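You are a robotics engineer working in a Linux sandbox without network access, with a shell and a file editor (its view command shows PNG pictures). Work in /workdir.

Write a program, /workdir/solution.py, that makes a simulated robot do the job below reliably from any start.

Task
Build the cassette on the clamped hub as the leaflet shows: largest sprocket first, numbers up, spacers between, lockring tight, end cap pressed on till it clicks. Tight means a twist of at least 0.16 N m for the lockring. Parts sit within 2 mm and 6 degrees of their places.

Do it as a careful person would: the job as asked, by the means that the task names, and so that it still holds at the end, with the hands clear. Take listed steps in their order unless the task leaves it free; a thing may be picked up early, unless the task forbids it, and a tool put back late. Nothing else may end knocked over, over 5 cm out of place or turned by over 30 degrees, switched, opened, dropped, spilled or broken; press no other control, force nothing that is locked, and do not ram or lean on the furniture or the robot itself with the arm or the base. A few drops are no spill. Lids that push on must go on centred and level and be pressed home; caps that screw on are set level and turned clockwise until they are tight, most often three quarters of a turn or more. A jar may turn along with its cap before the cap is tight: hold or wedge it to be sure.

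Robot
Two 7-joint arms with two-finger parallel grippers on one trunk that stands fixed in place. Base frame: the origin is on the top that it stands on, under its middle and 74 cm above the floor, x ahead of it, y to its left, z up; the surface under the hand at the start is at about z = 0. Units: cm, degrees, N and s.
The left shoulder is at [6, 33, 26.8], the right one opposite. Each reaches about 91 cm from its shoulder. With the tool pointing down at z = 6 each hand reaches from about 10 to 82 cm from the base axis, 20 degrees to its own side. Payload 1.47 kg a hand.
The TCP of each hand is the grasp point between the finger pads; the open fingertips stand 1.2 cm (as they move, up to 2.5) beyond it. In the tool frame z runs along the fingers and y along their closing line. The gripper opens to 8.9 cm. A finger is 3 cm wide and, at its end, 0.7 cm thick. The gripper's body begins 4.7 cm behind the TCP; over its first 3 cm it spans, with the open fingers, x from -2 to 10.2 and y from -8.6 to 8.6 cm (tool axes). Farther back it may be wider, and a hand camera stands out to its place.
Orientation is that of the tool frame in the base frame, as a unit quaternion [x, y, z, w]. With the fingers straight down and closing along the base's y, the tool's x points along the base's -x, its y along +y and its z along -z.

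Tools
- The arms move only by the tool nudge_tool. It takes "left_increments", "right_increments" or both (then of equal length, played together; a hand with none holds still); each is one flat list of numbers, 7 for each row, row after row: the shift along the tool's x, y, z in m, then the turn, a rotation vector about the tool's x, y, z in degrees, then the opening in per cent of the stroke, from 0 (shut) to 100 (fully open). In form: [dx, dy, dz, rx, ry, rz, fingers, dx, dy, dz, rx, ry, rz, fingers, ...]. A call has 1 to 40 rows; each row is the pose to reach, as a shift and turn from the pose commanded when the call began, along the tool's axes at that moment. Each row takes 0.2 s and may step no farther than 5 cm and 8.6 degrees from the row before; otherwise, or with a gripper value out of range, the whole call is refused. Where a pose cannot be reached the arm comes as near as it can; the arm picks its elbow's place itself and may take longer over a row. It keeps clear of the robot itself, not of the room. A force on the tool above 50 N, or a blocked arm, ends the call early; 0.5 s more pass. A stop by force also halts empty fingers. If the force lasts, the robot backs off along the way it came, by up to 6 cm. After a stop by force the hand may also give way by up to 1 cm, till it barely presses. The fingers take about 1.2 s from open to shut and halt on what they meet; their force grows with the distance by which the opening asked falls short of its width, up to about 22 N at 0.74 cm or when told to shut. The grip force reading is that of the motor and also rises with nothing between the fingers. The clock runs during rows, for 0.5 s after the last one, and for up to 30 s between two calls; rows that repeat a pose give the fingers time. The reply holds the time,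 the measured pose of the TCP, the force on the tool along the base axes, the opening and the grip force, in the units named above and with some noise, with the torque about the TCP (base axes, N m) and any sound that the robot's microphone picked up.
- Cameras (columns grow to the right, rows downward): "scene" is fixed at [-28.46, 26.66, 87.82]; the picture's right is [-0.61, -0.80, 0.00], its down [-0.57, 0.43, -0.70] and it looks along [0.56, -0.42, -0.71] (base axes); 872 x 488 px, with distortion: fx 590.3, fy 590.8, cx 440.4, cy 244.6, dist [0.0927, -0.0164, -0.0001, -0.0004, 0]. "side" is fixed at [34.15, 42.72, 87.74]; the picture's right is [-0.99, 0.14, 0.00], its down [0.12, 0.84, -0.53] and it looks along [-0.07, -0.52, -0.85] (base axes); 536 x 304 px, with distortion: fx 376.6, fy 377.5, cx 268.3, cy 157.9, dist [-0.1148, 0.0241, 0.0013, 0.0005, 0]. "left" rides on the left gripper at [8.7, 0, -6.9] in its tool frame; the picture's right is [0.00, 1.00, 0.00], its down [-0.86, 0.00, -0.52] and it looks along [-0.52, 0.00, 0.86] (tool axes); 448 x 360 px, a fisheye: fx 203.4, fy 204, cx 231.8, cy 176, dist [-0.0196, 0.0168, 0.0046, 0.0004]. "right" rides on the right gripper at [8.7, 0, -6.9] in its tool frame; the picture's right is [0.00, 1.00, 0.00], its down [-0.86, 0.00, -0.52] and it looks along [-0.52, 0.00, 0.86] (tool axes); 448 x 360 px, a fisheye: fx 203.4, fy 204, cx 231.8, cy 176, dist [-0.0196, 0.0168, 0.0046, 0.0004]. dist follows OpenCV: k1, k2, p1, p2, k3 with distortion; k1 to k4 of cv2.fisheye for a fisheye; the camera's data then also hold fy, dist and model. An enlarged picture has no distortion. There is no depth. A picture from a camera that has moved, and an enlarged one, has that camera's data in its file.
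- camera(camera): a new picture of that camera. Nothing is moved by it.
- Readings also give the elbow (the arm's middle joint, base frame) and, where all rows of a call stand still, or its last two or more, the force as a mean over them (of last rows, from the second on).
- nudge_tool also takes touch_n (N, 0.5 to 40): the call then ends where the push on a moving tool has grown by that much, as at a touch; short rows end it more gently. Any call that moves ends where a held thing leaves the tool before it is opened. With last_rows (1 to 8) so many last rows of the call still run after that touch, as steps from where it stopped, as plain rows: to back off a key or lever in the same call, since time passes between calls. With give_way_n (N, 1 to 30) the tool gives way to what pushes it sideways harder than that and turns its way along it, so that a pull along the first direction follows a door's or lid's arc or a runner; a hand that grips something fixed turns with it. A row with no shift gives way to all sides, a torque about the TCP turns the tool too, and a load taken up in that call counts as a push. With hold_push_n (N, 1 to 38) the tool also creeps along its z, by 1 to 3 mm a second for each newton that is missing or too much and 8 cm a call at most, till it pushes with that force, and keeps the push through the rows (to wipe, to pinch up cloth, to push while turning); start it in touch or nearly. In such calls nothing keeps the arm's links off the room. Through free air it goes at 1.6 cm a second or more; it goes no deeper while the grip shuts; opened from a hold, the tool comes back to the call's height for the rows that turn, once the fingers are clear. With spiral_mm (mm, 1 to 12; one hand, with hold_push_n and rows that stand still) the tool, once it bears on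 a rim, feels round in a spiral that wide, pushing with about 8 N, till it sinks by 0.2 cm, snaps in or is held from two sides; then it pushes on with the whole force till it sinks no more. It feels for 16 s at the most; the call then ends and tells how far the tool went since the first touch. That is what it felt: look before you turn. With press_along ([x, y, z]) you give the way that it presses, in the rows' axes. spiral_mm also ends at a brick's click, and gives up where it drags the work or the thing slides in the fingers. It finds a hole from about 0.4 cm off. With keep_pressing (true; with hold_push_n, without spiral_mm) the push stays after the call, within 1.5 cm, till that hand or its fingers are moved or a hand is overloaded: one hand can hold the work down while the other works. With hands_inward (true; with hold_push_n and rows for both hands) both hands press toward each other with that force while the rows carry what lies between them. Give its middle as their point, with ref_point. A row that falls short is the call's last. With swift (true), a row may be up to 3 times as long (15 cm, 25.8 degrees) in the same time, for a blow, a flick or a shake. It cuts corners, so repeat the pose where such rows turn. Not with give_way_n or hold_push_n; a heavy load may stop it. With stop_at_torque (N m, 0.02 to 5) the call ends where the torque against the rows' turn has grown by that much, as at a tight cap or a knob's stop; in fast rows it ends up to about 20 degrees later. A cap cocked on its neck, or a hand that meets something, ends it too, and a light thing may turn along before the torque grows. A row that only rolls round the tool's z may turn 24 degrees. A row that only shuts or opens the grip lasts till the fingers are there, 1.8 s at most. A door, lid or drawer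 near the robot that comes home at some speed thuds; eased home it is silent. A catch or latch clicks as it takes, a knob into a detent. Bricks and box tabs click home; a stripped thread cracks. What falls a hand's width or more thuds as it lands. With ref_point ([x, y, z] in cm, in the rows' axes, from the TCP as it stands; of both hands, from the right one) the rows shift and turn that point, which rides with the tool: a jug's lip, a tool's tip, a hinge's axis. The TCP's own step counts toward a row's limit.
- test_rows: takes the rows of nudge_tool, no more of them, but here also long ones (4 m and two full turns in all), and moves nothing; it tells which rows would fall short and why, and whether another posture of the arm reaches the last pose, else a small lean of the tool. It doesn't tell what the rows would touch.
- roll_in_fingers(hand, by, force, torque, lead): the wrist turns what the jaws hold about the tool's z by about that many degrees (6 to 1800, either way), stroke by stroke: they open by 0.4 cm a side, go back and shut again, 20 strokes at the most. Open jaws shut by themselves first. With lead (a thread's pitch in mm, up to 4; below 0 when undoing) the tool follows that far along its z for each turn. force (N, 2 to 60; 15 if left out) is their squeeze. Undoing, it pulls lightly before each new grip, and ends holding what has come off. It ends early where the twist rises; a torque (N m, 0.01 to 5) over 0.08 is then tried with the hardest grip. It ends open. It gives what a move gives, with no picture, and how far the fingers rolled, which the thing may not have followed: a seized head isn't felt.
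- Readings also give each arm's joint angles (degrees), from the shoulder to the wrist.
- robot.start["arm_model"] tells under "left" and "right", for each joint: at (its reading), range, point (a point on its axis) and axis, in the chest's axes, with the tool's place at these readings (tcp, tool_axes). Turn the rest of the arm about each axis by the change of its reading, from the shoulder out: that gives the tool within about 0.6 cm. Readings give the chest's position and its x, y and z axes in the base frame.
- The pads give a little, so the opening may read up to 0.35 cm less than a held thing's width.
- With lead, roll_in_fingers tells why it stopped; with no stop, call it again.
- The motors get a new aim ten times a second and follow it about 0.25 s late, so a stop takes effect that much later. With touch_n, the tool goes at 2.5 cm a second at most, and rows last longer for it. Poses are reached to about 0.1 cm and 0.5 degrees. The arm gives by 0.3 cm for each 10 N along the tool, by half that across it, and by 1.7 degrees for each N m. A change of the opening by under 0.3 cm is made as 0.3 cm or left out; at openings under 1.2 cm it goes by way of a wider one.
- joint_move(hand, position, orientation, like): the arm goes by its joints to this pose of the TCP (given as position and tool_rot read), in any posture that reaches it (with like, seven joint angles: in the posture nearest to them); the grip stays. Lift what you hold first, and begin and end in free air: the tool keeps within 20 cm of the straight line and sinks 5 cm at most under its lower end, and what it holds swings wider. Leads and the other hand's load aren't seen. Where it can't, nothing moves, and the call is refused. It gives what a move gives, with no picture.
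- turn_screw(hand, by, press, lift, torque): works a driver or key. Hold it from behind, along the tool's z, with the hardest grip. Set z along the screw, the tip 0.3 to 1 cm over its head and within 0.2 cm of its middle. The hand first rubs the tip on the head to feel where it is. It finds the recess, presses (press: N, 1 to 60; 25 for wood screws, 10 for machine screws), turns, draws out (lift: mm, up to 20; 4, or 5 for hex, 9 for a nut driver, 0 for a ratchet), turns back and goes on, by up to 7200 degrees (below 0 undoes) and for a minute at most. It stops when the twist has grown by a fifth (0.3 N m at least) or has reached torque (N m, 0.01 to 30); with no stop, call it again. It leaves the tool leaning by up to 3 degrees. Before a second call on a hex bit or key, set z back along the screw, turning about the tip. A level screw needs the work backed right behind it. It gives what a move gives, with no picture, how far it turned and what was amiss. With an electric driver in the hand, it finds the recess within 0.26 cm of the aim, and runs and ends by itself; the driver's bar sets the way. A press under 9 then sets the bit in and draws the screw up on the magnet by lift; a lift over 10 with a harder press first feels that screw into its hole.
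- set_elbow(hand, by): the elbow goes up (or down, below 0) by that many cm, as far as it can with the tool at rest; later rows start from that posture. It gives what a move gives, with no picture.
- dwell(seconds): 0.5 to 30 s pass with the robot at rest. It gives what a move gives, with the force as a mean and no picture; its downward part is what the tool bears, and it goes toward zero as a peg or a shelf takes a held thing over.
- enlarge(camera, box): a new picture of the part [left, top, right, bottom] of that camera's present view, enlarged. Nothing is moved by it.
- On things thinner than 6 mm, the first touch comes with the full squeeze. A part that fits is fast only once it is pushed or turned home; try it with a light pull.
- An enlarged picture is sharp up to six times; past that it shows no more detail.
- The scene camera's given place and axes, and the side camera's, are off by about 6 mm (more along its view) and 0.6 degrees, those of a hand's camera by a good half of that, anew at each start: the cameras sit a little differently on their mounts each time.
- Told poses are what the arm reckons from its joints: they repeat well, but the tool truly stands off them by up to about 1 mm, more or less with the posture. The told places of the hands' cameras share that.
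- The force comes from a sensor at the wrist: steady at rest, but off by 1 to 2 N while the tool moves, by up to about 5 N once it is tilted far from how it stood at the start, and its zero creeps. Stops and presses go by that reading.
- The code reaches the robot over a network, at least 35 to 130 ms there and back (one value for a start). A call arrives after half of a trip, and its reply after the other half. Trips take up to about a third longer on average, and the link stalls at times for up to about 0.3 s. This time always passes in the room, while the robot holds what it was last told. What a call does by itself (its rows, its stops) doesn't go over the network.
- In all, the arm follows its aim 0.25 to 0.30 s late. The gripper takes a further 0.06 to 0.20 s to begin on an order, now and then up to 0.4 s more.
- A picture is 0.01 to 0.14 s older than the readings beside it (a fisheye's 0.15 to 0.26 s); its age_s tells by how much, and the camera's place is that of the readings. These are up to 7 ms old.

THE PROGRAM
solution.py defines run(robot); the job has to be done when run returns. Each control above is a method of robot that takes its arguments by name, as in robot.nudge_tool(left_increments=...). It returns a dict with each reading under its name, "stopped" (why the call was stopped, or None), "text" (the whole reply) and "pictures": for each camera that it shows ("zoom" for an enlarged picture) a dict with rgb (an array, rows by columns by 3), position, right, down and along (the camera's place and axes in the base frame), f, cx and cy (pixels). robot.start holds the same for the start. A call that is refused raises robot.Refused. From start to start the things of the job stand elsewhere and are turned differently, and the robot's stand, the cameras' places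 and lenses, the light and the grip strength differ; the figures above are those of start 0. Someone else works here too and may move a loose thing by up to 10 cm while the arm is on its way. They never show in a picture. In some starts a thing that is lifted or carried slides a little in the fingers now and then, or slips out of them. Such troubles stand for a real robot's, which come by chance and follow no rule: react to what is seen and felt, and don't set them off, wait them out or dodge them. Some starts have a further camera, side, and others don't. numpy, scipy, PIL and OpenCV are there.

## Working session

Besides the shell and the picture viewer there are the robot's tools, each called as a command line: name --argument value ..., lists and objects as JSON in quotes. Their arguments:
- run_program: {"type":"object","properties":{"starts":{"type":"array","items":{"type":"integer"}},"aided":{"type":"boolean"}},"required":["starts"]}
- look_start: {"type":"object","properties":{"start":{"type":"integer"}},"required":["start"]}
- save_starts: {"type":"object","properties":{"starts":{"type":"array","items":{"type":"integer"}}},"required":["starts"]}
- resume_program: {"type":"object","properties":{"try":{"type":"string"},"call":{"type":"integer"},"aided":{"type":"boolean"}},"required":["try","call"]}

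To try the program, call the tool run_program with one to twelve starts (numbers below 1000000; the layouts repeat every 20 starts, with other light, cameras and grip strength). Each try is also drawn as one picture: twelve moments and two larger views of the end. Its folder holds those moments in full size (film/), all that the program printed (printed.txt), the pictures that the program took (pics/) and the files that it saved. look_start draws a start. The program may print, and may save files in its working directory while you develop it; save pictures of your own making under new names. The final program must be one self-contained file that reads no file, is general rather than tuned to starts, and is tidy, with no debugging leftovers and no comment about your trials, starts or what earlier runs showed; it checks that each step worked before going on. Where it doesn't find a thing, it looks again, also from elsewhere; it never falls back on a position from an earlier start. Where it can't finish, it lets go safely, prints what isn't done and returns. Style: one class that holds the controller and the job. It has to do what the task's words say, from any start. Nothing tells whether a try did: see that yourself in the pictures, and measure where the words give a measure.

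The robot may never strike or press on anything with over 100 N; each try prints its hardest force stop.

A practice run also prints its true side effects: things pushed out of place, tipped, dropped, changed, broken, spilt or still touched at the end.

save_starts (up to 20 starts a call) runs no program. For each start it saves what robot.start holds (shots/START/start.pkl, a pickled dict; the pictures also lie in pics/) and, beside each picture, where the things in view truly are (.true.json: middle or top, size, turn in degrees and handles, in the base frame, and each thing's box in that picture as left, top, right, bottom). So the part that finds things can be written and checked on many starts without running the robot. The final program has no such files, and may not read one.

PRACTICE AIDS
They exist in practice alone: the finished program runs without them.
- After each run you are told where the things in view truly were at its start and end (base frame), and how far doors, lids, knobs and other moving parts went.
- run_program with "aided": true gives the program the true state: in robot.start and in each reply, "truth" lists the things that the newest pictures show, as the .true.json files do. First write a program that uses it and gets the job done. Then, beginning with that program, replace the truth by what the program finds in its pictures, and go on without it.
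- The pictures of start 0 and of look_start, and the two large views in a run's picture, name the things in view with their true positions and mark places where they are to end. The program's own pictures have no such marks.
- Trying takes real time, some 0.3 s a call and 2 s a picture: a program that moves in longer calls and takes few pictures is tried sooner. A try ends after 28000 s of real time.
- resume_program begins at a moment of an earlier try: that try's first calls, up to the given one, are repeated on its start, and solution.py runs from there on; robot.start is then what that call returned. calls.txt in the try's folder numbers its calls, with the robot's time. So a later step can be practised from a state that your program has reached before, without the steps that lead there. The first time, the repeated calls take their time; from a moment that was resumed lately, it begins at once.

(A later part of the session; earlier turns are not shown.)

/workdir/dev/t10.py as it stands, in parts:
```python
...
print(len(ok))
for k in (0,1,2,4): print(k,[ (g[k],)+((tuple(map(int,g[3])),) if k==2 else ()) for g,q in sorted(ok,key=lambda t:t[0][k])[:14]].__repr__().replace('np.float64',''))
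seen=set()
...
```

run_program --starts '[232,233,234,235,236,237,238,239,240,241,242,243]' --aided true

```text
start 232: the program ran to its end; ended at 1205 s after 858 calls; force stops 0; side effects: none; picture: runs/043_start232/film.png
truly, at the start (base frame, cm): spoke guard middle [45.1, -29.0, 7.7], turned -90.0 degrees; shiny thirty-two-tooth sprocket middle [45.1, 21.0, 7.3], turned -90.0 degrees; sprocket spacer middle [20.9, 6.5, 2.7], turned -88.0 degrees; shiny twenty-eight-tooth sprocket middle [40.3, -29.0, 6.5], turned -90.0 degrees; sprocket spacer middle [20.8, -12.8, 2.7], turned -101.0 degrees; shiny twenty-five-tooth sprocket middle [35.5, 21.0, 5.9], turned -90.0 degrees; sprocket spacer middle [27.3, 6.7, 2.7], turned -88.0 degrees; shiny twenty-two-tooth sprocket middle [40.2, 21.0, 5.3], turned -90.0 degrees; sprocket spacer middle [27.1, -14.0, 2.7], turned -101.0 degrees; shiny twenty-tooth sprocket middle [30.6, -29.0, 4.9], turned -90.0 degrees; sprocket spacer middle [33.7, 6.8, 2.7], turned -88.0 degrees; shiny eighteen-tooth sprocket middle [30.6, 21.0, 4.5], turned -90.0 degrees; sprocket spacer middle [33.4, -15.2, 2.7], turned -101.0 degrees; shiny sixteen-tooth sprocket middle [35.4, -29.0, 4.1], turned -90.0 degrees; sprocket spacer middle [40.0, 7.0, 2.7], turned -88.0 degrees; shiny fourteen-tooth sprocket middle [25.8, 21.0, 3.7], turned -90.0 degrees
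truly, at the end (base frame, cm): spoke guard middle [35.8, -4.0, 10.4], turned -150.0 degrees; shiny thirty-two-tooth sprocket middle [35.8, -4.0, 10.9], turned -10.0 degrees; sprocket spacer middle [35.8, -4.0, 11.1], turned -87.0 degrees; shiny twenty-eight-tooth sprocket middle [35.8, -4.0, 11.3], turned -170.0 degrees; sprocket spacer middle [35.8, -4.0, 11.5], turned -60.0 degrees; shiny twenty-five-tooth sprocket middle [35.8, -4.0, 11.8], turned -10.0 degrees; sprocket spacer middle [35.8, -4.0, 12.0], turned -88.0 degrees; shiny twenty-two-tooth sprocket middle [35.8, -4.0, 12.2], turned -10.0 degrees; sprocket spacer middle [35.8, -4.0, 12.4], turned -62.0 degrees; shiny twenty-tooth sprocket middle [35.8, -4.0, 12.6], turned -10.0 degrees; sprocket spacer middle [35.8, -4.0, 14.1], turned -108.0 degrees; shiny eighteen-tooth sprocket middle [35.8, -4.0, 13.0], turned -170.0 degrees; sprocket spacer middle [35.8, -4.0, 13.2], turned -80.0 degrees; shiny sixteen-tooth sprocket middle [35.8, -4.0, 13.4], turned -170.0 degrees; sprocket spacer middle [35.8, -4.0, 13.6], turned -110.0 degrees; shiny fourteen-tooth sprocket middle [35.8, -4.0, 13.9], turned -170.0 degrees
The cassette is built.

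start 233: the program ran to its end; ended at 1144 s after 805 calls; force stops 0; side effects: none; picture: runs/043_start233/film.png
truly, at the start (base frame, cm): spoke guard middle [36.4, -28.7, 7.7], turned -91.0 degrees; shiny thirty-two-tooth sprocket middle [36.7, 20.4, 7.3], turned -85.0 degrees; sprocket spacer middle [12.9, 8.4, 2.7], turned -91.0 degrees; shiny twenty-eight-tooth sprocket middle [31.5, -28.6, 6.5], turned -91.0 degrees; sprocket spacer middle [17.9, -15.7, 2.7], turned -93.0 degrees; shiny twenty-five-tooth sprocket middle [27.0, 19.6, 5.9], turned -85.0 degrees; sprocket spacer middle [19.3, 8.2, 2.7], turned -91.0 degrees; shiny twenty-two-tooth sprocket middle [31.8, 20.0, 5.3], turned -85.0 degrees; sprocket spacer middle [24.3, -16.1, 2.7], turned -93.0 degrees; shiny twenty-tooth sprocket middle [21.9, -28.4, 4.9], turned -91.0 degrees; sprocket spacer middle [25.7, 8.1, 2.7], turned -91.0 degrees; shiny eighteen-tooth sprocket middle [22.2, 19.2, 4.5], turned -85.0 degrees; sprocket spacer middle [30.7, -16.4, 2.7], turned -93.0 degrees; shiny sixteen-tooth sprocket middle [26.6, -28.5, 4.1], turned -91.0 degrees; sprocket spacer middle [32.1, 8.0, 2.7], turned -91.0 degrees; shiny fourteen-tooth sprocket middle [17.4, 18.8, 3.7], turned -85.0 degrees
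truly, at the end (base frame, cm): spoke guard middle [25.8, -4.0, 10.4], turned -18.0 degrees; shiny thirty-two-tooth sprocket middle [25.8, -4.0, 10.9], turned -10.0 degrees; sprocket spacer middle [25.8, -4.0, 11.5], turned -131.0 degrees; shiny twenty-eight-tooth sprocket middle [25.8, -4.0, 11.3], turned -170.0 degrees; sprocket spacer middle [25.8, -4.0, 12.0], turned -52.0 degrees; shiny twenty-five-tooth sprocket middle [25.8, -4.0, 11.8], turned -130.0 degrees; sprocket spacer middle [25.8, -4.0, 12.8], turned -90.0 degrees; shiny twenty-two-tooth sprocket middle [25.8, -4.0, 12.2], turned -10.0 degrees; sprocket spacer middle [25.8, -4.0, 13.6], turned -73.0 degrees; shiny twenty-tooth sprocket middle [25.8, -4.0, 12.6], turned -50.0 degrees; sprocket spacer middle [25.8, -4.0, 14.1], turned -112.0 degrees; shiny eighteen-tooth sprocket middle [25.8, -4.0, 13.0], turned -130.0 degrees; sprocket spacer middle [25.8, -4.0, 13.2], turned -93.0 degrees; shiny sixteen-tooth sprocket middle [25.8, -4.0, 13.4], turned -50.0 degrees; sprocket spacer middle [25.8, -4.0, 12.4], turned -112.0 degrees; shiny fourteen-tooth sprocket middle [25.8, -4.0, 13.9], turned -130.0 degrees
The cassette is built.

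start 234: the program ran to its end; ended at 1470 s after 880 calls; force stops 0; side effects: none; picture: runs/043_start234/film.png
truly, at the start (base frame, cm): spoke guard middle [48.0, -8.2, 7.7], turned -90.0 degrees; shiny thirty-two-tooth sprocket middle [42.4, 40.8, 7.3], turned -85.0 degrees; sprocket spacer middle [18.8, 26.2, 2.7], turned -84.0 degrees; shiny twenty-eight-tooth sprocket middle [43.1, -8.2, 6.5], turned -90.0 degrees; sprocket spacer middle [22.9, 5.6, 2.7], turned -97.0 degrees; shiny twenty-five-tooth sprocket middle [32.8, 39.9, 5.9], turned -85.0 degrees; sprocket spacer middle [25.1, 26.9, 2.7], turned -84.0 degrees; shiny twenty-two-tooth sprocket middle [37.5, 40.3, 5.3], turned -85.0 degrees; sprocket spacer middle [29.2, 4.8, 2.7], turned -97.0 degrees; shiny twenty-tooth sprocket middle [33.5, -8.2, 4.9], turned -90.0 degrees; sprocket spacer middle [31.5, 27.6, 2.7], turned -84.0 degrees; shiny eighteen-tooth sprocket middle [27.9, 39.4, 4.5], turned -85.0 degrees; sprocket spacer middle [35.6, 4.0, 2.7], turned -97.0 degrees; shiny sixteen-tooth sprocket middle [38.2, -8.2, 4.1], turned -90.0 degrees; sprocket spacer middle [37.9, 28.3, 2.7], turned -84.0 degrees; shiny fourteen-tooth sprocket middle [23.1, 38.9, 3.7], turned -85.0 degrees
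truly, at the end (base frame, cm): spoke guard middle [35.8, 16.0, 10.4], turned 180.0 degrees; shiny thirty-two-tooth sprocket middle [35.8, 16.0, 10.9], turned -10.0 degrees; sprocket spacer middle [35.8, 16.0, 14.1], turned -103.0 degrees; shiny twenty-eight-tooth sprocket middle [35.8, 16.0, 11.3], turned -10.0 degrees; sprocket spacer middle [35.8, 16.0, 11.1], turned -79.0 degrees; shiny twenty-five-tooth sprocket middle [35.8, 16.0, 11.8], turned -10.0 degrees; sprocket spacer middle [35.8, 16.0, 12.0], turned -104.0 degrees; shiny twenty-two-tooth sprocket middle [35.8, 16.0, 12.2], turned -10.0 degrees; sprocket spacer middle [35.8, 16.0, 13.2], turned -96.0 degrees; shiny twenty-tooth sprocket middle [35.8, 16.0, 12.6], turned -10.0 degrees; sprocket spacer middle [35.8, 16.0, 12.8], turned -103.0 degrees; shiny eighteen-tooth sprocket middle [35.8, 16.0, 13.0], turned -130.0 degrees; sprocket spacer middle [35.8, 16.0, 13.6], turned -58.0 degrees; shiny sixteen-tooth sprocket middle [35.8, 16.0, 13.4], turned -50.0 degrees; sprocket spacer middle [35.8, 16.0, 12.4], turned -105.0 degrees; shiny fourteen-tooth sprocket middle [35.8, 16.0, 13.9], turned -50.0 degrees
lockring: the lockring does not come tight
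The cassette is built.

start 235: the program ran to its end; ended at 248 s after 225 calls; force stops 0; side effects: none; picture: runs/043_start235/film.png
truly, at the start (base frame, cm): spoke guard middle [43.4, -14.0, 7.7], turned -89.0 degrees; shiny thirty-two-tooth sprocket middle [42.6, 35.6, 7.3], turned -88.0 degrees; sprocket spacer middle [20.4, 21.5, 2.7], turned -85.0 degrees; shiny twenty-eight-tooth sprocket middle [38.5, -14.1, 6.5], turned -89.0 degrees; sprocket spacer middle [22.0, -2.6, 2.7], turned -89.0 degrees; shiny twenty-five-tooth sprocket middle [33.0, 35.3, 5.9], turned -88.0 degrees; sprocket spacer middle [26.8, 22.1, 2.7], turned -85.0 degrees; shiny twenty-two-tooth sprocket middle [37.7, 35.5, 5.3], turned -88.0 degrees; sprocket spacer middle [28.4, -2.4, 2.7], turned -89.0 degrees; shiny twenty-tooth sprocket middle [28.9, -14.3, 4.9], turned -89.0 degrees; sprocket spacer middle [33.2, 22.6, 2.7], turned -85.0 degrees; shiny eighteen-tooth sprocket middle [28.1, 35.2, 4.5], turned -88.0 degrees; sprocket spacer middle [34.8, -2.2, 2.7], turned -89.0 degrees; shiny sixteen-tooth sprocket middle [33.6, -14.2, 4.1], turned -89.0 degrees; sprocket spacer middle [39.6, 23.2, 2.7], turned -85.0 degrees; shiny fourteen-tooth sprocket middle [23.3, 35.0, 3.7], turned -88.0 degrees
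truly, at the end (base frame, cm): spoke guard middle [40.1, -14.6, 8.4], turned -87.0 degrees; shiny thirty-two-tooth sprocket middle [42.6, 35.6, 7.3], turned -88.0 degrees; sprocket spacer middle [20.4, 21.5, 2.7], turned -85.0 degrees; shiny twenty-eight-tooth sprocket middle [38.1, -14.2, 6.5], turned -89.0 degrees; sprocket spacer middle [22.0, -2.6, 2.7], turned -89.0 degrees; shiny twenty-five-tooth sprocket middle [33.0, 35.3, 5.9], turned -88.0 degrees; sprocket spacer middle [26.8, 22.1, 2.7], turned -85.0 degrees; shiny twenty-two-tooth sprocket middle [37.7, 35.5, 5.3], turned -88.0 degrees; sprocket spacer middle [28.4, -2.4, 2.7], turned -89.0 degrees; shiny twenty-tooth sprocket middle [28.9, -14.3, 4.9], turned -89.0 degrees; sprocket spacer middle [33.2, 22.6, 2.7], turned -85.0 degrees; shiny eighteen-tooth sprocket middle [28.1, 35.2, 4.5], turned -88.0 degrees; sprocket spacer middle [34.8, -2.2, 2.7], turned -89.0 degrees; shiny sixteen-tooth sprocket middle [33.6, -14.2, 4.1], turned -89.0 degrees; sprocket spacer middle [39.6, 23.2, 2.7], turned -85.0 degrees; shiny fourteen-tooth sprocket middle [23.3, 35.0, 3.7], turned -88.0 degrees
spoke guard: the right hand has lost its part
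spoke guard: the plate is not in its slot
spoke guard: the plate is not in its slot
spoke guard: the plate is not in its slot
spoke guard: the plate is not in its slot
spoke guard: the plate is not in its slot
Not done: spoke guard, 32-tooth sprocket, spacer 1, 28-tooth sprocket, spacer 2, 25-tooth sprocket, spacer 3, 22-tooth sprocket, spacer 4, 20-tooth sprocket, spacer 5, 18-tooth sprocket, spacer 6, 16-tooth sprocket, spacer 7, 14-tooth sprocket, spacer 8, 12-tooth sprocket, lockring, end cap

start 236: the program ran to its end; ended at 1154 s after 814 calls; force stops 0; side effects: none; picture: runs/043_start236/film.png
truly, at the start (base frame, cm): spoke guard middle [40.2, -38.3, 7.7], turned -85.0 degrees; shiny thirty-two-tooth sprocket middle [45.1, 11.0, 7.3], turned -90.0 degrees; sprocket spacer middle [26.9, -0.9, 2.7], turned -90.0 degrees; shiny twenty-eight-tooth sprocket middle [35.4, -38.7, 6.5], turned -85.0 degrees; sprocket spacer middle [24.8, -25.5, 2.7], turned -83.0 degrees; shiny twenty-five-tooth sprocket middle [35.5, 11.0, 5.9], turned -90.0 degrees; sprocket spacer middle [33.3, -0.9, 2.7], turned -90.0 degrees; shiny twenty-two-tooth sprocket middle [40.2, 11.0, 5.3], turned -90.0 degrees; sprocket spacer middle [31.1, -24.8, 2.7], turned -83.0 degrees; shiny twenty-tooth sprocket middle [25.7, -39.5, 4.9], turned -85.0 degrees; sprocket spacer middle [39.7, -0.8, 2.7], turned -90.0 degrees; shiny eighteen-tooth sprocket middle [30.6, 11.0, 4.5], turned -90.0 degrees; sprocket spacer middle [37.5, -24.0, 2.7], turned -83.0 degrees; shiny sixteen-tooth sprocket middle [30.5, -39.1, 4.1], turned -85.0 degrees; sprocket spacer middle [46.1, -0.8, 2.7], turned -90.0 degrees; shiny fourteen-tooth sprocket middle [25.8, 11.0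, 3.7], turned -90.0 degrees
truly, at the end (base frame, cm): spoke guard middle [35.8, -14.0, 10.4], turned -50.0 degrees; shiny thirty-two-tooth sprocket middle [35.8, -14.0, 10.9], turned -10.0 degrees; sprocket spacer middle [35.8, -14.0, 12.0], turned -90.0 degrees; shiny twenty-eight-tooth sprocket middle [35.8, -14.0, 11.3], turned -170.0 degrees; sprocket spacer middle [35.8, -14.0, 11.5], turned -63.0 degrees; shiny twenty-five-tooth sprocket middle [35.8, -14.0, 11.8], turned -10.0 degrees; sprocket spacer middle [35.8, -14.0, 12.8], turned -91.0 degrees; shiny twenty-two-tooth sprocket middle [35.8, -14.0, 12.2], turned -10.0 degrees; sprocket spacer middle [35.8, -14.0, 13.6], turned -63.0 degrees; shiny twenty-tooth sprocket middle [35.8, -14.0, 12.6], turned -10.0 degrees; sprocket spacer middle [35.8, -14.0, 12.4], turned -108.0 degrees; shiny eighteen-tooth sprocket middle [35.8, -14.0, 13.0], turned -50.0 degrees; sprocket spacer middle [35.8, -14.0, 14.1], turned -64.0 degrees; shiny sixteen-tooth sprocket middle [35.8, -14.0, 13.4], turned -170.0 degrees; sprocket spacer middle [35.8, -14.0, 11.1], turned -110.0 degrees; shiny fourteen-tooth sprocket middle [35.8, -14.0, 13.9], turned -10.0 degrees
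The cassette is built.

start 237: the program ran to its end; ended at 1137 s after 834 calls; force stops 0; side effects: none; picture: runs/043_start237/film.png
truly, at the start (base frame, cm): spoke guard middle [37.4, -23.7, 7.7], turned -92.0 degrees; shiny thirty-two-tooth sprocket middle [39.0, 24.8, 7.3], turned -92.0 degrees; sprocket spacer middle [18.1, 13.2, 2.7], turned -95.0 degrees; shiny twenty-eight-tooth sprocket middle [32.5, -23.5, 6.5], turned -92.0 degrees; sprocket spacer middle [12.1, -12.8, 2.7], turned -82.0 degrees; shiny twenty-five-tooth sprocket middle [29.3, 25.0, 5.9], turned -92.0 degrees; sprocket spacer middle [24.4, 12.7, 2.7], turned -95.0 degrees; shiny twenty-two-tooth sprocket middle [34.1, 24.9, 5.3], turned -92.0 degrees; sprocket spacer middle [18.5, -11.9, 2.7], turned -82.0 degrees; shiny twenty-tooth sprocket middle [22.9, -23.2, 4.9], turned -92.0 degrees; sprocket spacer middle [30.8, 12.1, 2.7], turned -95.0 degrees; shiny eighteen-tooth sprocket middle [24.5, 25.2, 4.5], turned -92.0 degrees; sprocket spacer middle [24.8, -11.1, 2.7], turned -82.0 degrees; shiny sixteen-tooth sprocket middle [27.6, -23.4, 4.1], turned -92.0 degrees; sprocket spacer middle [37.2, 11.6, 2.7], turned -95.0 degrees; shiny fourteen-tooth sprocket middle [19.6, 25.3, 3.7], turned -92.0 degrees
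truly, at the end (base frame, cm): spoke guard middle [30.8, 1.0, 10.4], turned -161.0 degrees; shiny thirty-two-tooth sprocket middle [30.8, 1.0, 10.9], turned -130.0 degrees; sprocket spacer middle [30.8, 1.0, 11.5], turned -134.0 degrees; shiny twenty-eight-tooth sprocket middle [30.8, 1.0, 11.3], turned -10.0 degrees; sprocket spacer middle [30.8, 1.0, 12.4], turned -23.0 degrees; shiny twenty-five-tooth sprocket middle [30.8, 1.0, 11.8], turned -169.0 degrees; sprocket spacer middle [30.8, 1.0, 12.0], turned -133.0 degrees; shiny twenty-two-tooth sprocket middle [30.8, 1.0, 12.2], turned -170.0 degrees; sprocket spacer middle [30.8, 1.0, 11.1], turned -22.0 degrees; shiny twenty-tooth sprocket middle [30.8, 1.0, 12.6], turned -50.0 degrees; sprocket spacer middle [30.8, 1.0, 13.6], turned -93.0 degrees; shiny eighteen-tooth sprocket middle [30.8, 1.0, 13.0], turned -130.0 degrees; sprocket spacer middle [30.8, 1.0, 12.8], turned -62.0 degrees; shiny sixteen-tooth sprocket middle [30.8, 1.0, 13.4], turned -10.0 degrees; sprocket spacer middle [30.8, 1.0, 13.2], turned -114.0 degrees; shiny fourteen-tooth sprocket middle [30.8, 1.0, 13.9], turned -90.0 degrees
end cap: the end cap is not where it was seen
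The cassette is built.

start 238: the program ran to its end; ended at 1211 s after 845 calls; force stops 0; side effects: none; picture: runs/043_start238/film.png
truly, at the start (base frame, cm): spoke guard middle [44.9, -8.3, 7.7], turned -87.0 degrees; shiny thirty-two-tooth sprocket middle [41.8, 39.6, 7.3], turned -92.0 degrees; sprocket spacer middle [25.7, 28.8, 2.7], turned -90.0 degrees; shiny twenty-eight-tooth sprocket middle [40.1, -8.5, 6.5], turned -87.0 degrees; sprocket spacer middle [24.2, 3.9, 2.7], turned -87.0 degrees; shiny twenty-five-tooth sprocket middle [32.1, 39.9, 5.9], turned -92.0 degrees; sprocket spacer middle [32.1, 28.8, 2.7], turned -90.0 degrees; shiny twenty-two-tooth sprocket middle [36.9, 39.8, 5.3], turned -92.0 degrees; sprocket spacer middle [30.5, 4.2, 2.7], turned -87.0 degrees; shiny twenty-tooth sprocket middle [30.5, -9.0, 4.9], turned -87.0 degrees; sprocket spacer middle [38.5, 28.8, 2.7], turned -90.0 degrees; shiny eighteen-tooth sprocket middle [27.3, 40.1, 4.5], turned -92.0 degrees; sprocket spacer middle [36.9, 4.5, 2.7], turned -87.0 degrees; shiny sixteen-tooth sprocket middle [35.2, -8.7, 4.1], turned -87.0 degrees; sprocket spacer middle [44.9, 28.8, 2.7], turned -90.0 degrees; shiny fourteen-tooth sprocket middle [22.4, 40.3, 3.7], turned -92.0 degrees
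truly, at the end (base frame, cm): spoke guard middle [35.8, 16.0, 10.4], turned 166.0 degrees; shiny thirty-two-tooth sprocket middle [35.8, 16.0, 10.9], turned -10.0 degrees; sprocket spacer middle [35.8, 16.0, 14.1], turned -110.0 degrees; shiny twenty-eight-tooth sprocket middle [35.8, 16.0, 11.3], turned -10.0 degrees; sprocket spacer middle [35.8, 16.0, 11.5], turned -67.0 degrees; shiny twenty-five-tooth sprocket middle [35.8, 16.0, 11.8], turned -10.0 degrees; sprocket spacer middle [35.8, 16.0, 12.8], turned -112.0 degrees; shiny twenty-two-tooth sprocket middle [35.8, 16.0, 12.2], turned -10.0 degrees; sprocket spacer middle [35.8, 16.0, 13.2], turned -88.0 degrees; shiny twenty-tooth sprocket middle [35.8, 16.0, 12.6], turned -10.0 degrees; sprocket spacer middle [35.8, 16.0, 12.4], turned -111.0 degrees; shiny eighteen-tooth sprocket middle [35.8, 16.0, 13.0], turned -10.0 degrees; sprocket spacer middle [35.8, 16.0, 13.6], turned -68.0 degrees; shiny sixteen-tooth sprocket middle [35.8, 16.0, 13.4], turned -50.0 degrees; shiny fourteen-tooth sprocket middle [35.8, 16.0, 13.9], turned 30.0 degrees; shiny twelve-tooth sprocket middle [35.8, 16.0, 14.3], turned -10.0 degrees
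The cassette is built.

start 239: the program ran to its end; ended at 1342 s after 934 calls; force stops 0; side effects: none; picture: runs/043_start239/film.png
truly, at the start (base frame, cm): spoke guard middle [40.6, -28.9, 7.7], turned -96.0 degrees; shiny thirty-two-tooth sprocket middle [43.1, 21.0, 7.3], turned -90.0 degrees; sprocket spacer middle [21.3, 6.6, 2.7], turned -87.0 degrees; shiny twenty-eight-tooth sprocket middle [35.7, -28.4, 6.5], turned -96.0 degrees; sprocket spacer middle [21.6, -13.3, 2.7], turned -96.0 degrees; shiny twenty-five-tooth sprocket middle [33.4, 20.9, 5.9], turned -90.0 degrees; sprocket spacer middle [27.6, 7.0, 2.7], turned -87.0 degrees; shiny twenty-two-tooth sprocket middle [38.2, 21.0, 5.3], turned -90.0 degrees; sprocket spacer middle [28.0, -14.0, 2.7], turned -96.0 degrees; shiny twenty-tooth sprocket middle [26.1, -27.4, 4.9], turned -96.0 degrees; sprocket spacer middle [34.0, 7.3, 2.7], turned -87.0 degrees; shiny eighteen-tooth sprocket middle [28.6, 20.9, 4.5], turned -90.0 degrees; sprocket spacer middle [34.4, -14.7, 2.7], turned -96.0 degrees; shiny sixteen-tooth sprocket middle [30.9, -27.9, 4.1], turned -96.0 degrees; sprocket spacer middle [40.4, 7.6, 2.7], turned -87.0 degrees; shiny fourteen-tooth sprocket middle [23.7, 20.9, 3.7], turned -90.0 degrees
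truly, at the end (base frame, cm): spoke guard middle [30.8, -4.0, 10.4], turned -150.0 degrees; shiny thirty-two-tooth sprocket middle [30.8, -4.0, 10.9], turned -10.0 degrees; sprocket spacer middle [30.8, -3.9, 12.0], turned -107.0 degrees; shiny twenty-eight-tooth sprocket middle [30.8, -4.0, 11.3], turned -170.0 degrees; sprocket spacer middle [30.8, -4.0, 12.4], turned -55.0 degrees; shiny twenty-five-tooth sprocket middle [30.8, -4.0, 11.8], turned -170.0 degrees; shiny twenty-two-tooth sprocket middle [30.8, -4.0, 12.2], turned -10.0 degrees; sprocket spacer middle [30.8, -3.9, 14.1], turned -75.0 degrees; shiny twenty-tooth sprocket middle [30.8, -4.0, 12.6], turned -170.0 degrees; sprocket spacer middle [30.8, -4.0, 13.2], turned -108.0 degrees; shiny eighteen-tooth sprocket middle [30.8, -4.0, 13.0], turned -170.0 degrees; sprocket spacer middle [30.8, -4.0, 12.8], turned -97.0 degrees; shiny sixteen-tooth sprocket middle [30.8, -4.0, 13.4], turned -170.0 degrees; sprocket spacer middle [30.8, -4.0, 11.1], turned -106.0 degrees; shiny fourteen-tooth sprocket middle [30.8, -4.0, 13.9], turned -130.0 degrees; sprocket spacer middle [30.8, -4.0, 11.5], turned -78.0 degrees
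spoke guard: the plate is not in its slot
spoke guard: the plate is not in its slot
spoke guard: the plate is not in its slot
The cassette is built.

start 240: the program ran to its end; ended at 308 s after 259 calls; force stops 0; side effects: none; picture: runs/043_start240/film.png
truly, at the start (base frame, cm): spoke guard middle [35.1, -34.0, 7.7], turned -90.0 degrees; shiny thirty-two-tooth sprocket middle [37.6, 15.8, 7.3], turned -90.0 degrees; sprocket spacer middle [12.4, 4.3, 2.7], turned -90.0 degrees; shiny twenty-eight-tooth sprocket middle [30.3, -34.0, 6.5], turned -90.0 degrees; sprocket spacer middle [11.9, -20.6, 2.7], turned -93.0 degrees; shiny twenty-five-tooth sprocket middle [27.9, 15.8, 5.9], turned -90.0 degrees; sprocket spacer middle [18.8, 4.2, 2.7], turned -90.0 degrees; shiny twenty-two-tooth sprocket middle [32.7, 15.8, 5.3], turned -90.0 degrees; sprocket spacer middle [18.3, -20.9, 2.7], turned -93.0 degrees; shiny twenty-tooth sprocket middle [20.6, -34.0, 4.9], turned -90.0 degrees; sprocket spacer middle [25.2, 4.2, 2.7], turned -90.0 degrees; shiny eighteen-tooth sprocket middle [23.1, 15.7, 4.5], turned -90.0 degrees; sprocket spacer middle [24.7, -21.2, 2.7], turned -93.0 degrees; shiny sixteen-tooth sprocket middle [25.4, -34.0, 4.1], turned -90.0 degrees; sprocket spacer middle [31.6, 4.2, 2.7], turned -90.0 degrees; shiny fourteen-tooth sprocket middle [18.2, 15.7, 3.7], turned -90.0 degrees
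truly, at the end (base frame, cm): spoke guard middle [25.8, -9.0, 10.4], turned -36.0 degrees; shiny thirty-two-tooth sprocket middle [33.8, 15.1, 7.8], turned -89.0 degrees; sprocket spacer middle [12.4, 4.3, 2.7], turned -90.0 degrees; shiny twenty-eight-tooth sprocket middle [30.3, -34.0, 6.5], turned -90.0 degrees; sprocket spacer middle [11.9, -20.6, 2.7], turned -93.0 degrees; shiny twenty-five-tooth sprocket middle [27.7, 15.6, 5.9], turned -90.0 degrees; sprocket spacer middle [18.8, 4.2, 2.7], turned -90.0 degrees; shiny twenty-two-tooth sprocket middle [32.4, 15.8, 5.3], turned -90.0 degrees; sprocket spacer middle [18.3, -20.9, 2.7], turned -93.0 degrees; shiny twenty-tooth sprocket middle [20.6, -34.0, 4.9], turned -90.0 degrees; sprocket spacer middle [25.2, 4.2, 2.7], turned -90.0 degrees; shiny eighteen-tooth sprocket middle [22.9, 15.6, 4.5], turned -90.0 degrees; sprocket spacer middle [24.7, -21.2, 2.7], turned -93.0 degrees; shiny sixteen-tooth sprocket middle [25.4, -34.0, 4.1], turned -90.0 degrees; sprocket spacer middle [31.6, 4.2, 2.7], turned -90.0 degrees; shiny fourteen-tooth sprocket middle [18.1, 15.9, 3.7], turned -90.0 degrees
32-tooth sprocket: the left hand has lost its part
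32-tooth sprocket: the plate is not in its slot
32-tooth sprocket: the plate is not to be seen
32-tooth sprocket: the plate is not in its slot
32-tooth sprocket: the plate is not in its slot
32-tooth sprocket: the plate is not in its slot
Not done: 32-tooth sprocket, spacer 1, 28-tooth sprocket, spacer 2, 25-tooth sprocket, spacer 3, 22-tooth sprocket, spacer 4, 20-tooth sprocket, spacer 5, 18-tooth sprocket, spacer 6, 16-tooth sprocket, spacer 7, 14-tooth sprocket, spacer 8, 12-tooth sprocket, lockring, end cap

start 241: the program ran to its end; ended at 1218 s after 854 calls; force stops 0; side effects: none; picture: runs/043_start241/film.png
truly, at the start (base frame, cm): spoke guard middle [40.5, -13.3, 7.7], turned -86.0 degrees; shiny thirty-two-tooth sprocket middle [40.0, 34.8, 7.3], turned -88.0 degrees; sprocket spacer middle [20.8, 23.5, 2.7], turned -92.0 degrees; shiny twenty-eight-tooth sprocket middle [35.7, -13.6, 6.5], turned -86.0 degrees; sprocket spacer middle [22.4, -1.2, 2.7], turned -83.0 degrees; shiny twenty-five-tooth sprocket middle [30.4, 34.4, 5.9], turned -88.0 degrees; sprocket spacer middle [27.2, 23.4, 2.7], turned -92.0 degrees; shiny twenty-two-tooth sprocket middle [35.1, 34.6, 5.3], turned -88.0 degrees; sprocket spacer middle [28.8, -0.4, 2.7], turned -83.0 degrees; shiny twenty-tooth sprocket middle [26.1, -14.2, 4.9], turned -86.0 degrees; sprocket spacer middle [33.6, 23.2, 2.7], turned -92.0 degrees; shiny eighteen-tooth sprocket middle [25.5, 34.2, 4.5], turned -88.0 degrees; sprocket spacer middle [35.1, 0.4, 2.7], turned -83.0 degrees; shiny sixteen-tooth sprocket middle [30.8, -13.9, 4.1], turned -86.0 degrees; sprocket spacer middle [40.0, 23.0, 2.7], turned -92.0 degrees; shiny fourteen-tooth sprocket middle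 [20.7, 33.9, 3.7], turned -88.0 degrees
truly, at the end (base frame, cm): spoke guard middle [30.8, 11.0, 10.4], turned -11.0 degrees; shiny thirty-two-tooth sprocket middle [30.8, 11.0, 10.9], turned -10.0 degrees; sprocket spacer middle [30.8, 11.0, 12.8], turned -92.0 degrees; shiny twenty-eight-tooth sprocket middle [30.8, 11.0, 11.3], turned -10.0 degrees; sprocket spacer middle [30.8, 11.0, 11.1], turned -64.0 degrees; shiny twenty-five-tooth sprocket middle [30.8, 11.0, 11.8], turned -170.0 degrees; sprocket spacer middle [30.8, 11.0, 13.2], turned -92.0 degrees; shiny twenty-two-tooth sprocket middle [30.8, 11.0, 12.2], turned -10.0 degrees; sprocket spacer middle [30.8, 11.0, 14.1], turned -62.0 degrees; shiny twenty-tooth sprocket middle [30.8, 11.0, 12.6], turned -170.0 degrees; sprocket spacer middle [30.8, 11.0, 12.4], turned -90.0 degrees; shiny eighteen-tooth sprocket middle [30.8, 11.0, 13.0], turned -10.0 degrees; sprocket spacer middle [30.8, 11.1, 13.6], turned -43.0 degrees; shiny sixteen-tooth sprocket middle [30.8, 11.0, 13.4], turned -50.0 degrees; sprocket spacer middle [30.8, 11.0, 11.5], turned -110.0 degrees; shiny fourteen-tooth sprocket middle [30.8, 11.0, 13.9], turned -10.0 degrees
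end cap: the right arm met something on its way
The cassette is built.

start 242: the program ran to its end; ended at 1340 s after 937 calls; force stops 0; side effects: none; picture: runs/043_start242/film.png
truly, at the start (base frame, cm): spoke guard middle [35.1, -24.0, 7.7], turned -90.0 degrees; shiny thirty-two-tooth sprocket middle [39.9, 24.8, 7.3], turned -88.0 degrees; sprocket spacer middle [17.5, 13.3, 2.7], turned -89.0 degrees; shiny twenty-eight-tooth sprocket middle [30.3, -24.0, 6.5], turned -90.0 degrees; sprocket spacer middle [15.4, -12.5, 2.7], turned -87.0 degrees; shiny twenty-five-tooth sprocket middle [30.2, 24.4, 5.9], turned -88.0 degrees; sprocket spacer middle [23.8, 13.4, 2.7], turned -89.0 degrees; shiny twenty-two-tooth sprocket middle [35.0, 24.6, 5.3], turned -88.0 degrees; sprocket spacer middle [21.8, -12.2, 2.7], turned -87.0 degrees; shiny twenty-tooth sprocket middle [20.6, -24.0, 4.9], turned -90.0 degrees; sprocket spacer middle [30.2, 13.6, 2.7], turned -89.0 degrees; shiny eighteen-tooth sprocket middle [25.4, 24.2, 4.5], turned -88.0 degrees; sprocket spacer middle [28.2, -11.9, 2.7], turned -87.0 degrees; shiny sixteen-tooth sprocket middle [25.4, -24.0, 4.1], turned -90.0 degrees; sprocket spacer middle [36.6, 13.7, 2.7], turned -89.0 degrees; shiny fourteen-tooth sprocket middle [20.5, 24.0, 3.7], turned -88.0 degrees
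truly, at the end (base frame, cm): spoke guard middle [25.8, 1.0, 10.4], turned -38.0 degrees; shiny thirty-two-tooth sprocket middle [25.8, 1.0, 10.9], turned -9.0 degrees; sprocket spacer middle [25.8, 1.0, 11.5], turned -128.0 degrees; shiny twenty-eight-tooth sprocket middle [25.8, 1.0, 11.3], turned -170.0 degrees; sprocket spacer middle [25.8, 1.0, 11.1], turned -49.0 degrees; shiny twenty-five-tooth sprocket middle [25.8, 1.0, 11.8], turned -10.0 degrees; sprocket spacer middle [25.8, 1.0, 14.1], turned -128.0 degrees; shiny twenty-two-tooth sprocket middle [25.8, 1.0, 12.2], turned -10.0 degrees; sprocket spacer middle [25.8, 1.0, 12.8], turned -48.0 degrees; shiny twenty-tooth sprocket middle [25.8, 1.0, 12.6], turned -170.0 degrees; sprocket spacer middle [25.8, 1.0, 13.6], turned -108.0 degrees; shiny eighteen-tooth sprocket middle [25.8, 1.0, 13.0], turned -130.0 degrees; sprocket spacer middle [25.8, 1.0, 13.2], turned -50.0 degrees; shiny sixteen-tooth sprocket middle [25.8, 1.0, 13.4], turned -170.0 degrees; sprocket spacer middle [25.8, 1.0, 12.0], turned -128.0 degrees; shiny fourteen-tooth sprocket middle [25.8, 1.0, 13.9], turned -130.0 degrees
spoke guard: the plate is not in its slot
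spoke guard: the plate is not in its slot
spoke guard: the plate is not in its slot
The cassette is built.

start 243: the program ran to its end; ended at 1254 s after 885 calls; force stops 0; side effects: none; picture: runs/043_start243/film.png
truly, at the start (base frame, cm): spoke guard middle [37.7, -28.3, 7.7], turned -87.0 degrees; shiny thirty-two-tooth sprocket middle [35.1, 21.0, 7.3], turned -90.0 degrees; sprocket spacer middle [16.4, 9.1, 2.7], turned -92.0 degrees; shiny twenty-eight-tooth sprocket middle [32.8, -28.5, 6.5], turned -87.0 degrees; sprocket spacer middle [13.6, -16.4, 2.7], turned -86.0 degrees; shiny twenty-five-tooth sprocket middle [25.5, 21.0, 5.9], turned -90.0 degrees; sprocket spacer middle [22.8, 8.9, 2.7], turned -92.0 degrees; shiny twenty-two-tooth sprocket middle [30.2, 21.0, 5.3], turned -90.0 degrees; sprocket spacer middle [20.0, -16.0, 2.7], turned -86.0 degrees; shiny twenty-tooth sprocket middle [23.2, -29.0, 4.9], turned -87.0 degrees; sprocket spacer middle [29.2, 8.7, 2.7], turned -92.0 degrees; shiny eighteen-tooth sprocket middle [20.6, 21.0, 4.5], turned -90.0 degrees; sprocket spacer middle [26.4, -15.6, 2.7], turned -86.0 degrees; shiny sixteen-tooth sprocket middle [28.0, -28.7, 4.1], turned -87.0 degrees; sprocket spacer middle [35.6, 8.6, 2.7], turned -92.0 degrees; shiny fourteen-tooth sprocket middle [15.8, 21.0, 3.7], turned -90.0 degrees
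truly, at the end (base frame, cm): spoke guard middle [25.8, -4.0, 10.4], turned -23.0 degrees; shiny thirty-two-tooth sprocket middle [25.8, -4.0, 10.9], turned -10.0 degrees; sprocket spacer middle [25.8, -4.0, 11.5], turned -72.0 degrees; shiny twenty-eight-tooth sprocket middle [25.8, -4.0, 11.3], turned -50.0 degrees; sprocket spacer middle [25.8, -4.0, 13.6], turned -46.0 degrees; shiny twenty-five-tooth sprocket middle [25.8, -4.0, 11.8], turned -10.0 degrees; sprocket spacer middle [25.8, -4.0, 12.4], turned -133.0 degrees; shiny twenty-two-tooth sprocket middle [25.8, -4.0, 12.2], turned -10.0 degrees; sprocket spacer middle [25.8, -4.0, 12.8], turned -68.0 degrees; shiny twenty-tooth sprocket middle [25.8, -4.0, 12.6], turned -50.0 degrees; sprocket spacer middle [25.8, -4.0, 13.2], turned -111.0 degrees; shiny eighteen-tooth sprocket middle [25.8, -4.0, 13.0], turned -10.0 degrees; sprocket spacer middle [25.8, -4.0, 14.1], turned -66.0 degrees; shiny sixteen-tooth sprocket middle [25.8, -4.0, 13.4], turned -50.0 degrees; sprocket spacer middle [25.8, -4.0, 11.1], turned -112.0 degrees; shiny fourteen-tooth sprocket middle [25.8, -4.0, 13.9], turned -10.0 degrees
lockring: the lockring is not where it was seen
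lockring: the lockring is not where it was seen
lockring: the lockring is not where it was seen
The cassette is built.
```

```bash
cd /workdir; for r in 235 240; do echo "== $r"; grep -B16 -A4 -m1 LOST runs/043_start$r/log.txt | sed -E "s/np.float64//g" | cut -c1-330; done
```

```text
== 235
[52] racked [8, 6, 3, 4, 1, 9, 5, 7, 2, 0] [1.51, 1.45, 1.46, 1.47, 1.46, 1.65, 1.46, 1.52, 1.43, 1.24]
[52] STEP spoke guard
[52] send {'left': 109, 'right': 39}
[52] jm left [40.56, 17.68, 38.61] [-11.45, -43.5, 33.05, 130.25, 5.15, 64.55, 28.1] dq 0.75 None
[56] jm left [25.55, 46.69, 44.29] [-35.0, -40.0, 0.0, 115.0, 0.0, 105.0, 28.1] dq 1.0 None
[58] glide right [25.55, -46.69, 44.29] err [-0.04, 0.01, 0.01] w 1.89 F [0.3, -0.2, -0.2]  []
[60] jm right [49.76, -13.75, 21.52] [8.63, 3.84, 15.15, 114.35, -0.27, 63.79, -67.38] dq 2.95 None
[62] glide right [49.76, -13.75, 21.52] err [-0.03, 0.07, 0.01] w 1.89 F [0.1, -0.2, -0.1]  []
[63] hold 0 right (0, -1)
[63] standing 0 [43.39, -13.95, 7.74] [0.12, -0.06, 0.04] [0.01, -0.07, 0.25] [-0.25, -0.06, 0.01] 0.62
[63] glide right [43.14, -13.96, 18.78] err [-0.02, 0.03, 0.06] w 1.89 F [0.5, -0.3, -0.2]  []
[65] glide right [43.14, -13.96, 12.78] err [-0.01, 0.04, 0.04] w 1.89 F [-0.2, -0.3, -0.3]  []
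[68] glide right [43.14, -13.96, 12.78] err [-0.01, 0.04, 0.02] w 0.18 F [0.0, -0.3, -0.4]  []
[70] glide right [43.14, -13.96, 13.78] err [-0.01, 0.04, 0.07] w 0.18 F [0.1, -0.3, -0.6]  []
[71] glide right [43.14, -13.96, 15.28] err [-0.03, 0.05, 0.02] w 0.18 F [0.1, -0.4, -0.3]  []
[72] glide right [43.14, -13.96, 20.78] err [-0.02, -0.02, 0.06] w 0.0 F [0.0, -0.3, -0.5] stopped in row 5 (right hand): the held thing left the tool; the comma []
[74] LOST right [43.12, -13.98, 20.84] 0.0 stopped in row 5 (right hand): the held thing left the tool; the commanded pose is now the measured one 
[74] TROUBLE spoke guard the right hand has lost its part
[74] TRUTH trouble 
[74] ALL spoke guard[40.1,-14.6,8.4]t116 thirty-two[42.6,35.6,7.3]t88 spacer[20.4,21.5,2.7]t0 twenty-eight[38.1,-14.2,6.5]t92 spacer[22.0,-2.6,2.7]t0 twenty-five[33.0,35.3,5.9]t88 spacer[26.8,22.1,2.7]t0 twenty-two[37.7,35.5,5.3]t88 spacer[28.4,-2.4,2.7]t0 twenty[28.9,-14.3,4.9]t88 spacer[33.2,22.6,2.7]t0 eighteen[28.1,35.2,4.5]
[74] jm right [25.55, -46.69, 44.29] [-35.0, -40.0, 0.0, 115.0, 0.0, 105.0, -66.8] dq 1.4 None
== 240
[107] press 10.52 0.02 None
[107] glide right [25.87, -8.99, 20.0] err [0.0, -0.02, 0.06] w 5.47 F [0.2, 0.3, -0.1]  []
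[108] STEP 32-tooth sprocket
[108] send {'left': 151, 'right': 174}
[108] jm right [25.55, -46.69, 44.29] [-35.0, -40.0, 0.0, 115.0, 0.0, 105.0, -120.0] dq 0.8 None
[110] glide left [25.55, 46.69, 44.29] err [0.03, -0.03, -0.03] w 1.88 F [0.0, -0.1, 0.1]  []
[111] jm left [44.06, 15.75, 20.71] [-2.13, -7.84, 25.18, 127.88, 4.7, 61.15, -69.13] dq 1.17 None
[113] glide left [44.06, 15.75, 20.71] err [-0.0, -0.05, 0.01] w 1.88 F [0.3, 0.0, -0.1]  []
[115] hold 1 left (0, 1)
[115] standing 1 [37.56, 15.73, 7.27] [-0.03, 0.03, -0.02] [-0.0, -0.14, -0.06] [0.06, 0.02, -0.0] 0.77
[115] glide left [37.36, 15.73, 17.91] err [-0.01, 0.07, -0.03] w 1.88 F [0.3, 0.2, -0.2]  []
[117] glide left [37.36, 15.73, 12.01] err [-0.05, -0.04, -0.05] w 1.88 F [0.2, 0.1, 0.1]  []
[120] glide left [37.36, 15.73, 12.01] err [0.0, -0.02, 0.06] w 0.15 F [1.0, 0.3, 0.0]  []
[121] glide left [37.36, 15.73, 13.01] err [-0.03, -0.01, -0.04] w 0.15 F [0.4, 0.1, -1.5]  []
[122] glide left [37.36, 15.73, 14.51] err [0.0, -0.03, -0.0] w 0.15 F [0.2, 0.2, -1.2]  []
[124] glide left [37.36, 15.73, 20.01] err [-0.04, -0.01, 0.04] w 0.0 F [0.4, 0.2, -0.2] stopped in row 5 (left hand): the held thing left the tool; the comman []
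[125] LOST left [37.32, 15.72, 20.05] 0.0 stopped in row 5 (left hand): the held thing left the tool; the commanded pose is now the measured one 
[125] TROUBLE 32-tooth sprocket the left hand has lost its part
[125] TRUTH trouble spoke guard:10.4
[125] ALL spoke guard[25.8,-9.0,10.4]t0 thirty-two[33.8,15.1,7.8]t123 spacer[12.4,4.3,2.7]t0 twenty-eight[30.3,-34.0,6.5]t88 spacer[11.9,-20.6,2.7]t0 twenty-five[27.7,15.7,5.9]t90 spacer[18.8,4.2,2.7]t0 twenty-two[32.4,15.8,5.3]t92 spacer[18.3,-20.9,2.7]t0 twenty[20.6,-34.0,4.9]t88 spacer[25.2,4.2,2.7]t0 eighteen[22.9,15.7,4.5]t
[125] jm left [25.55, 46.69, 44.29] [-35.0, -40.0, 0.0, 115.0, 0.0, 105.0, -69.3] dq 1.8 None
```

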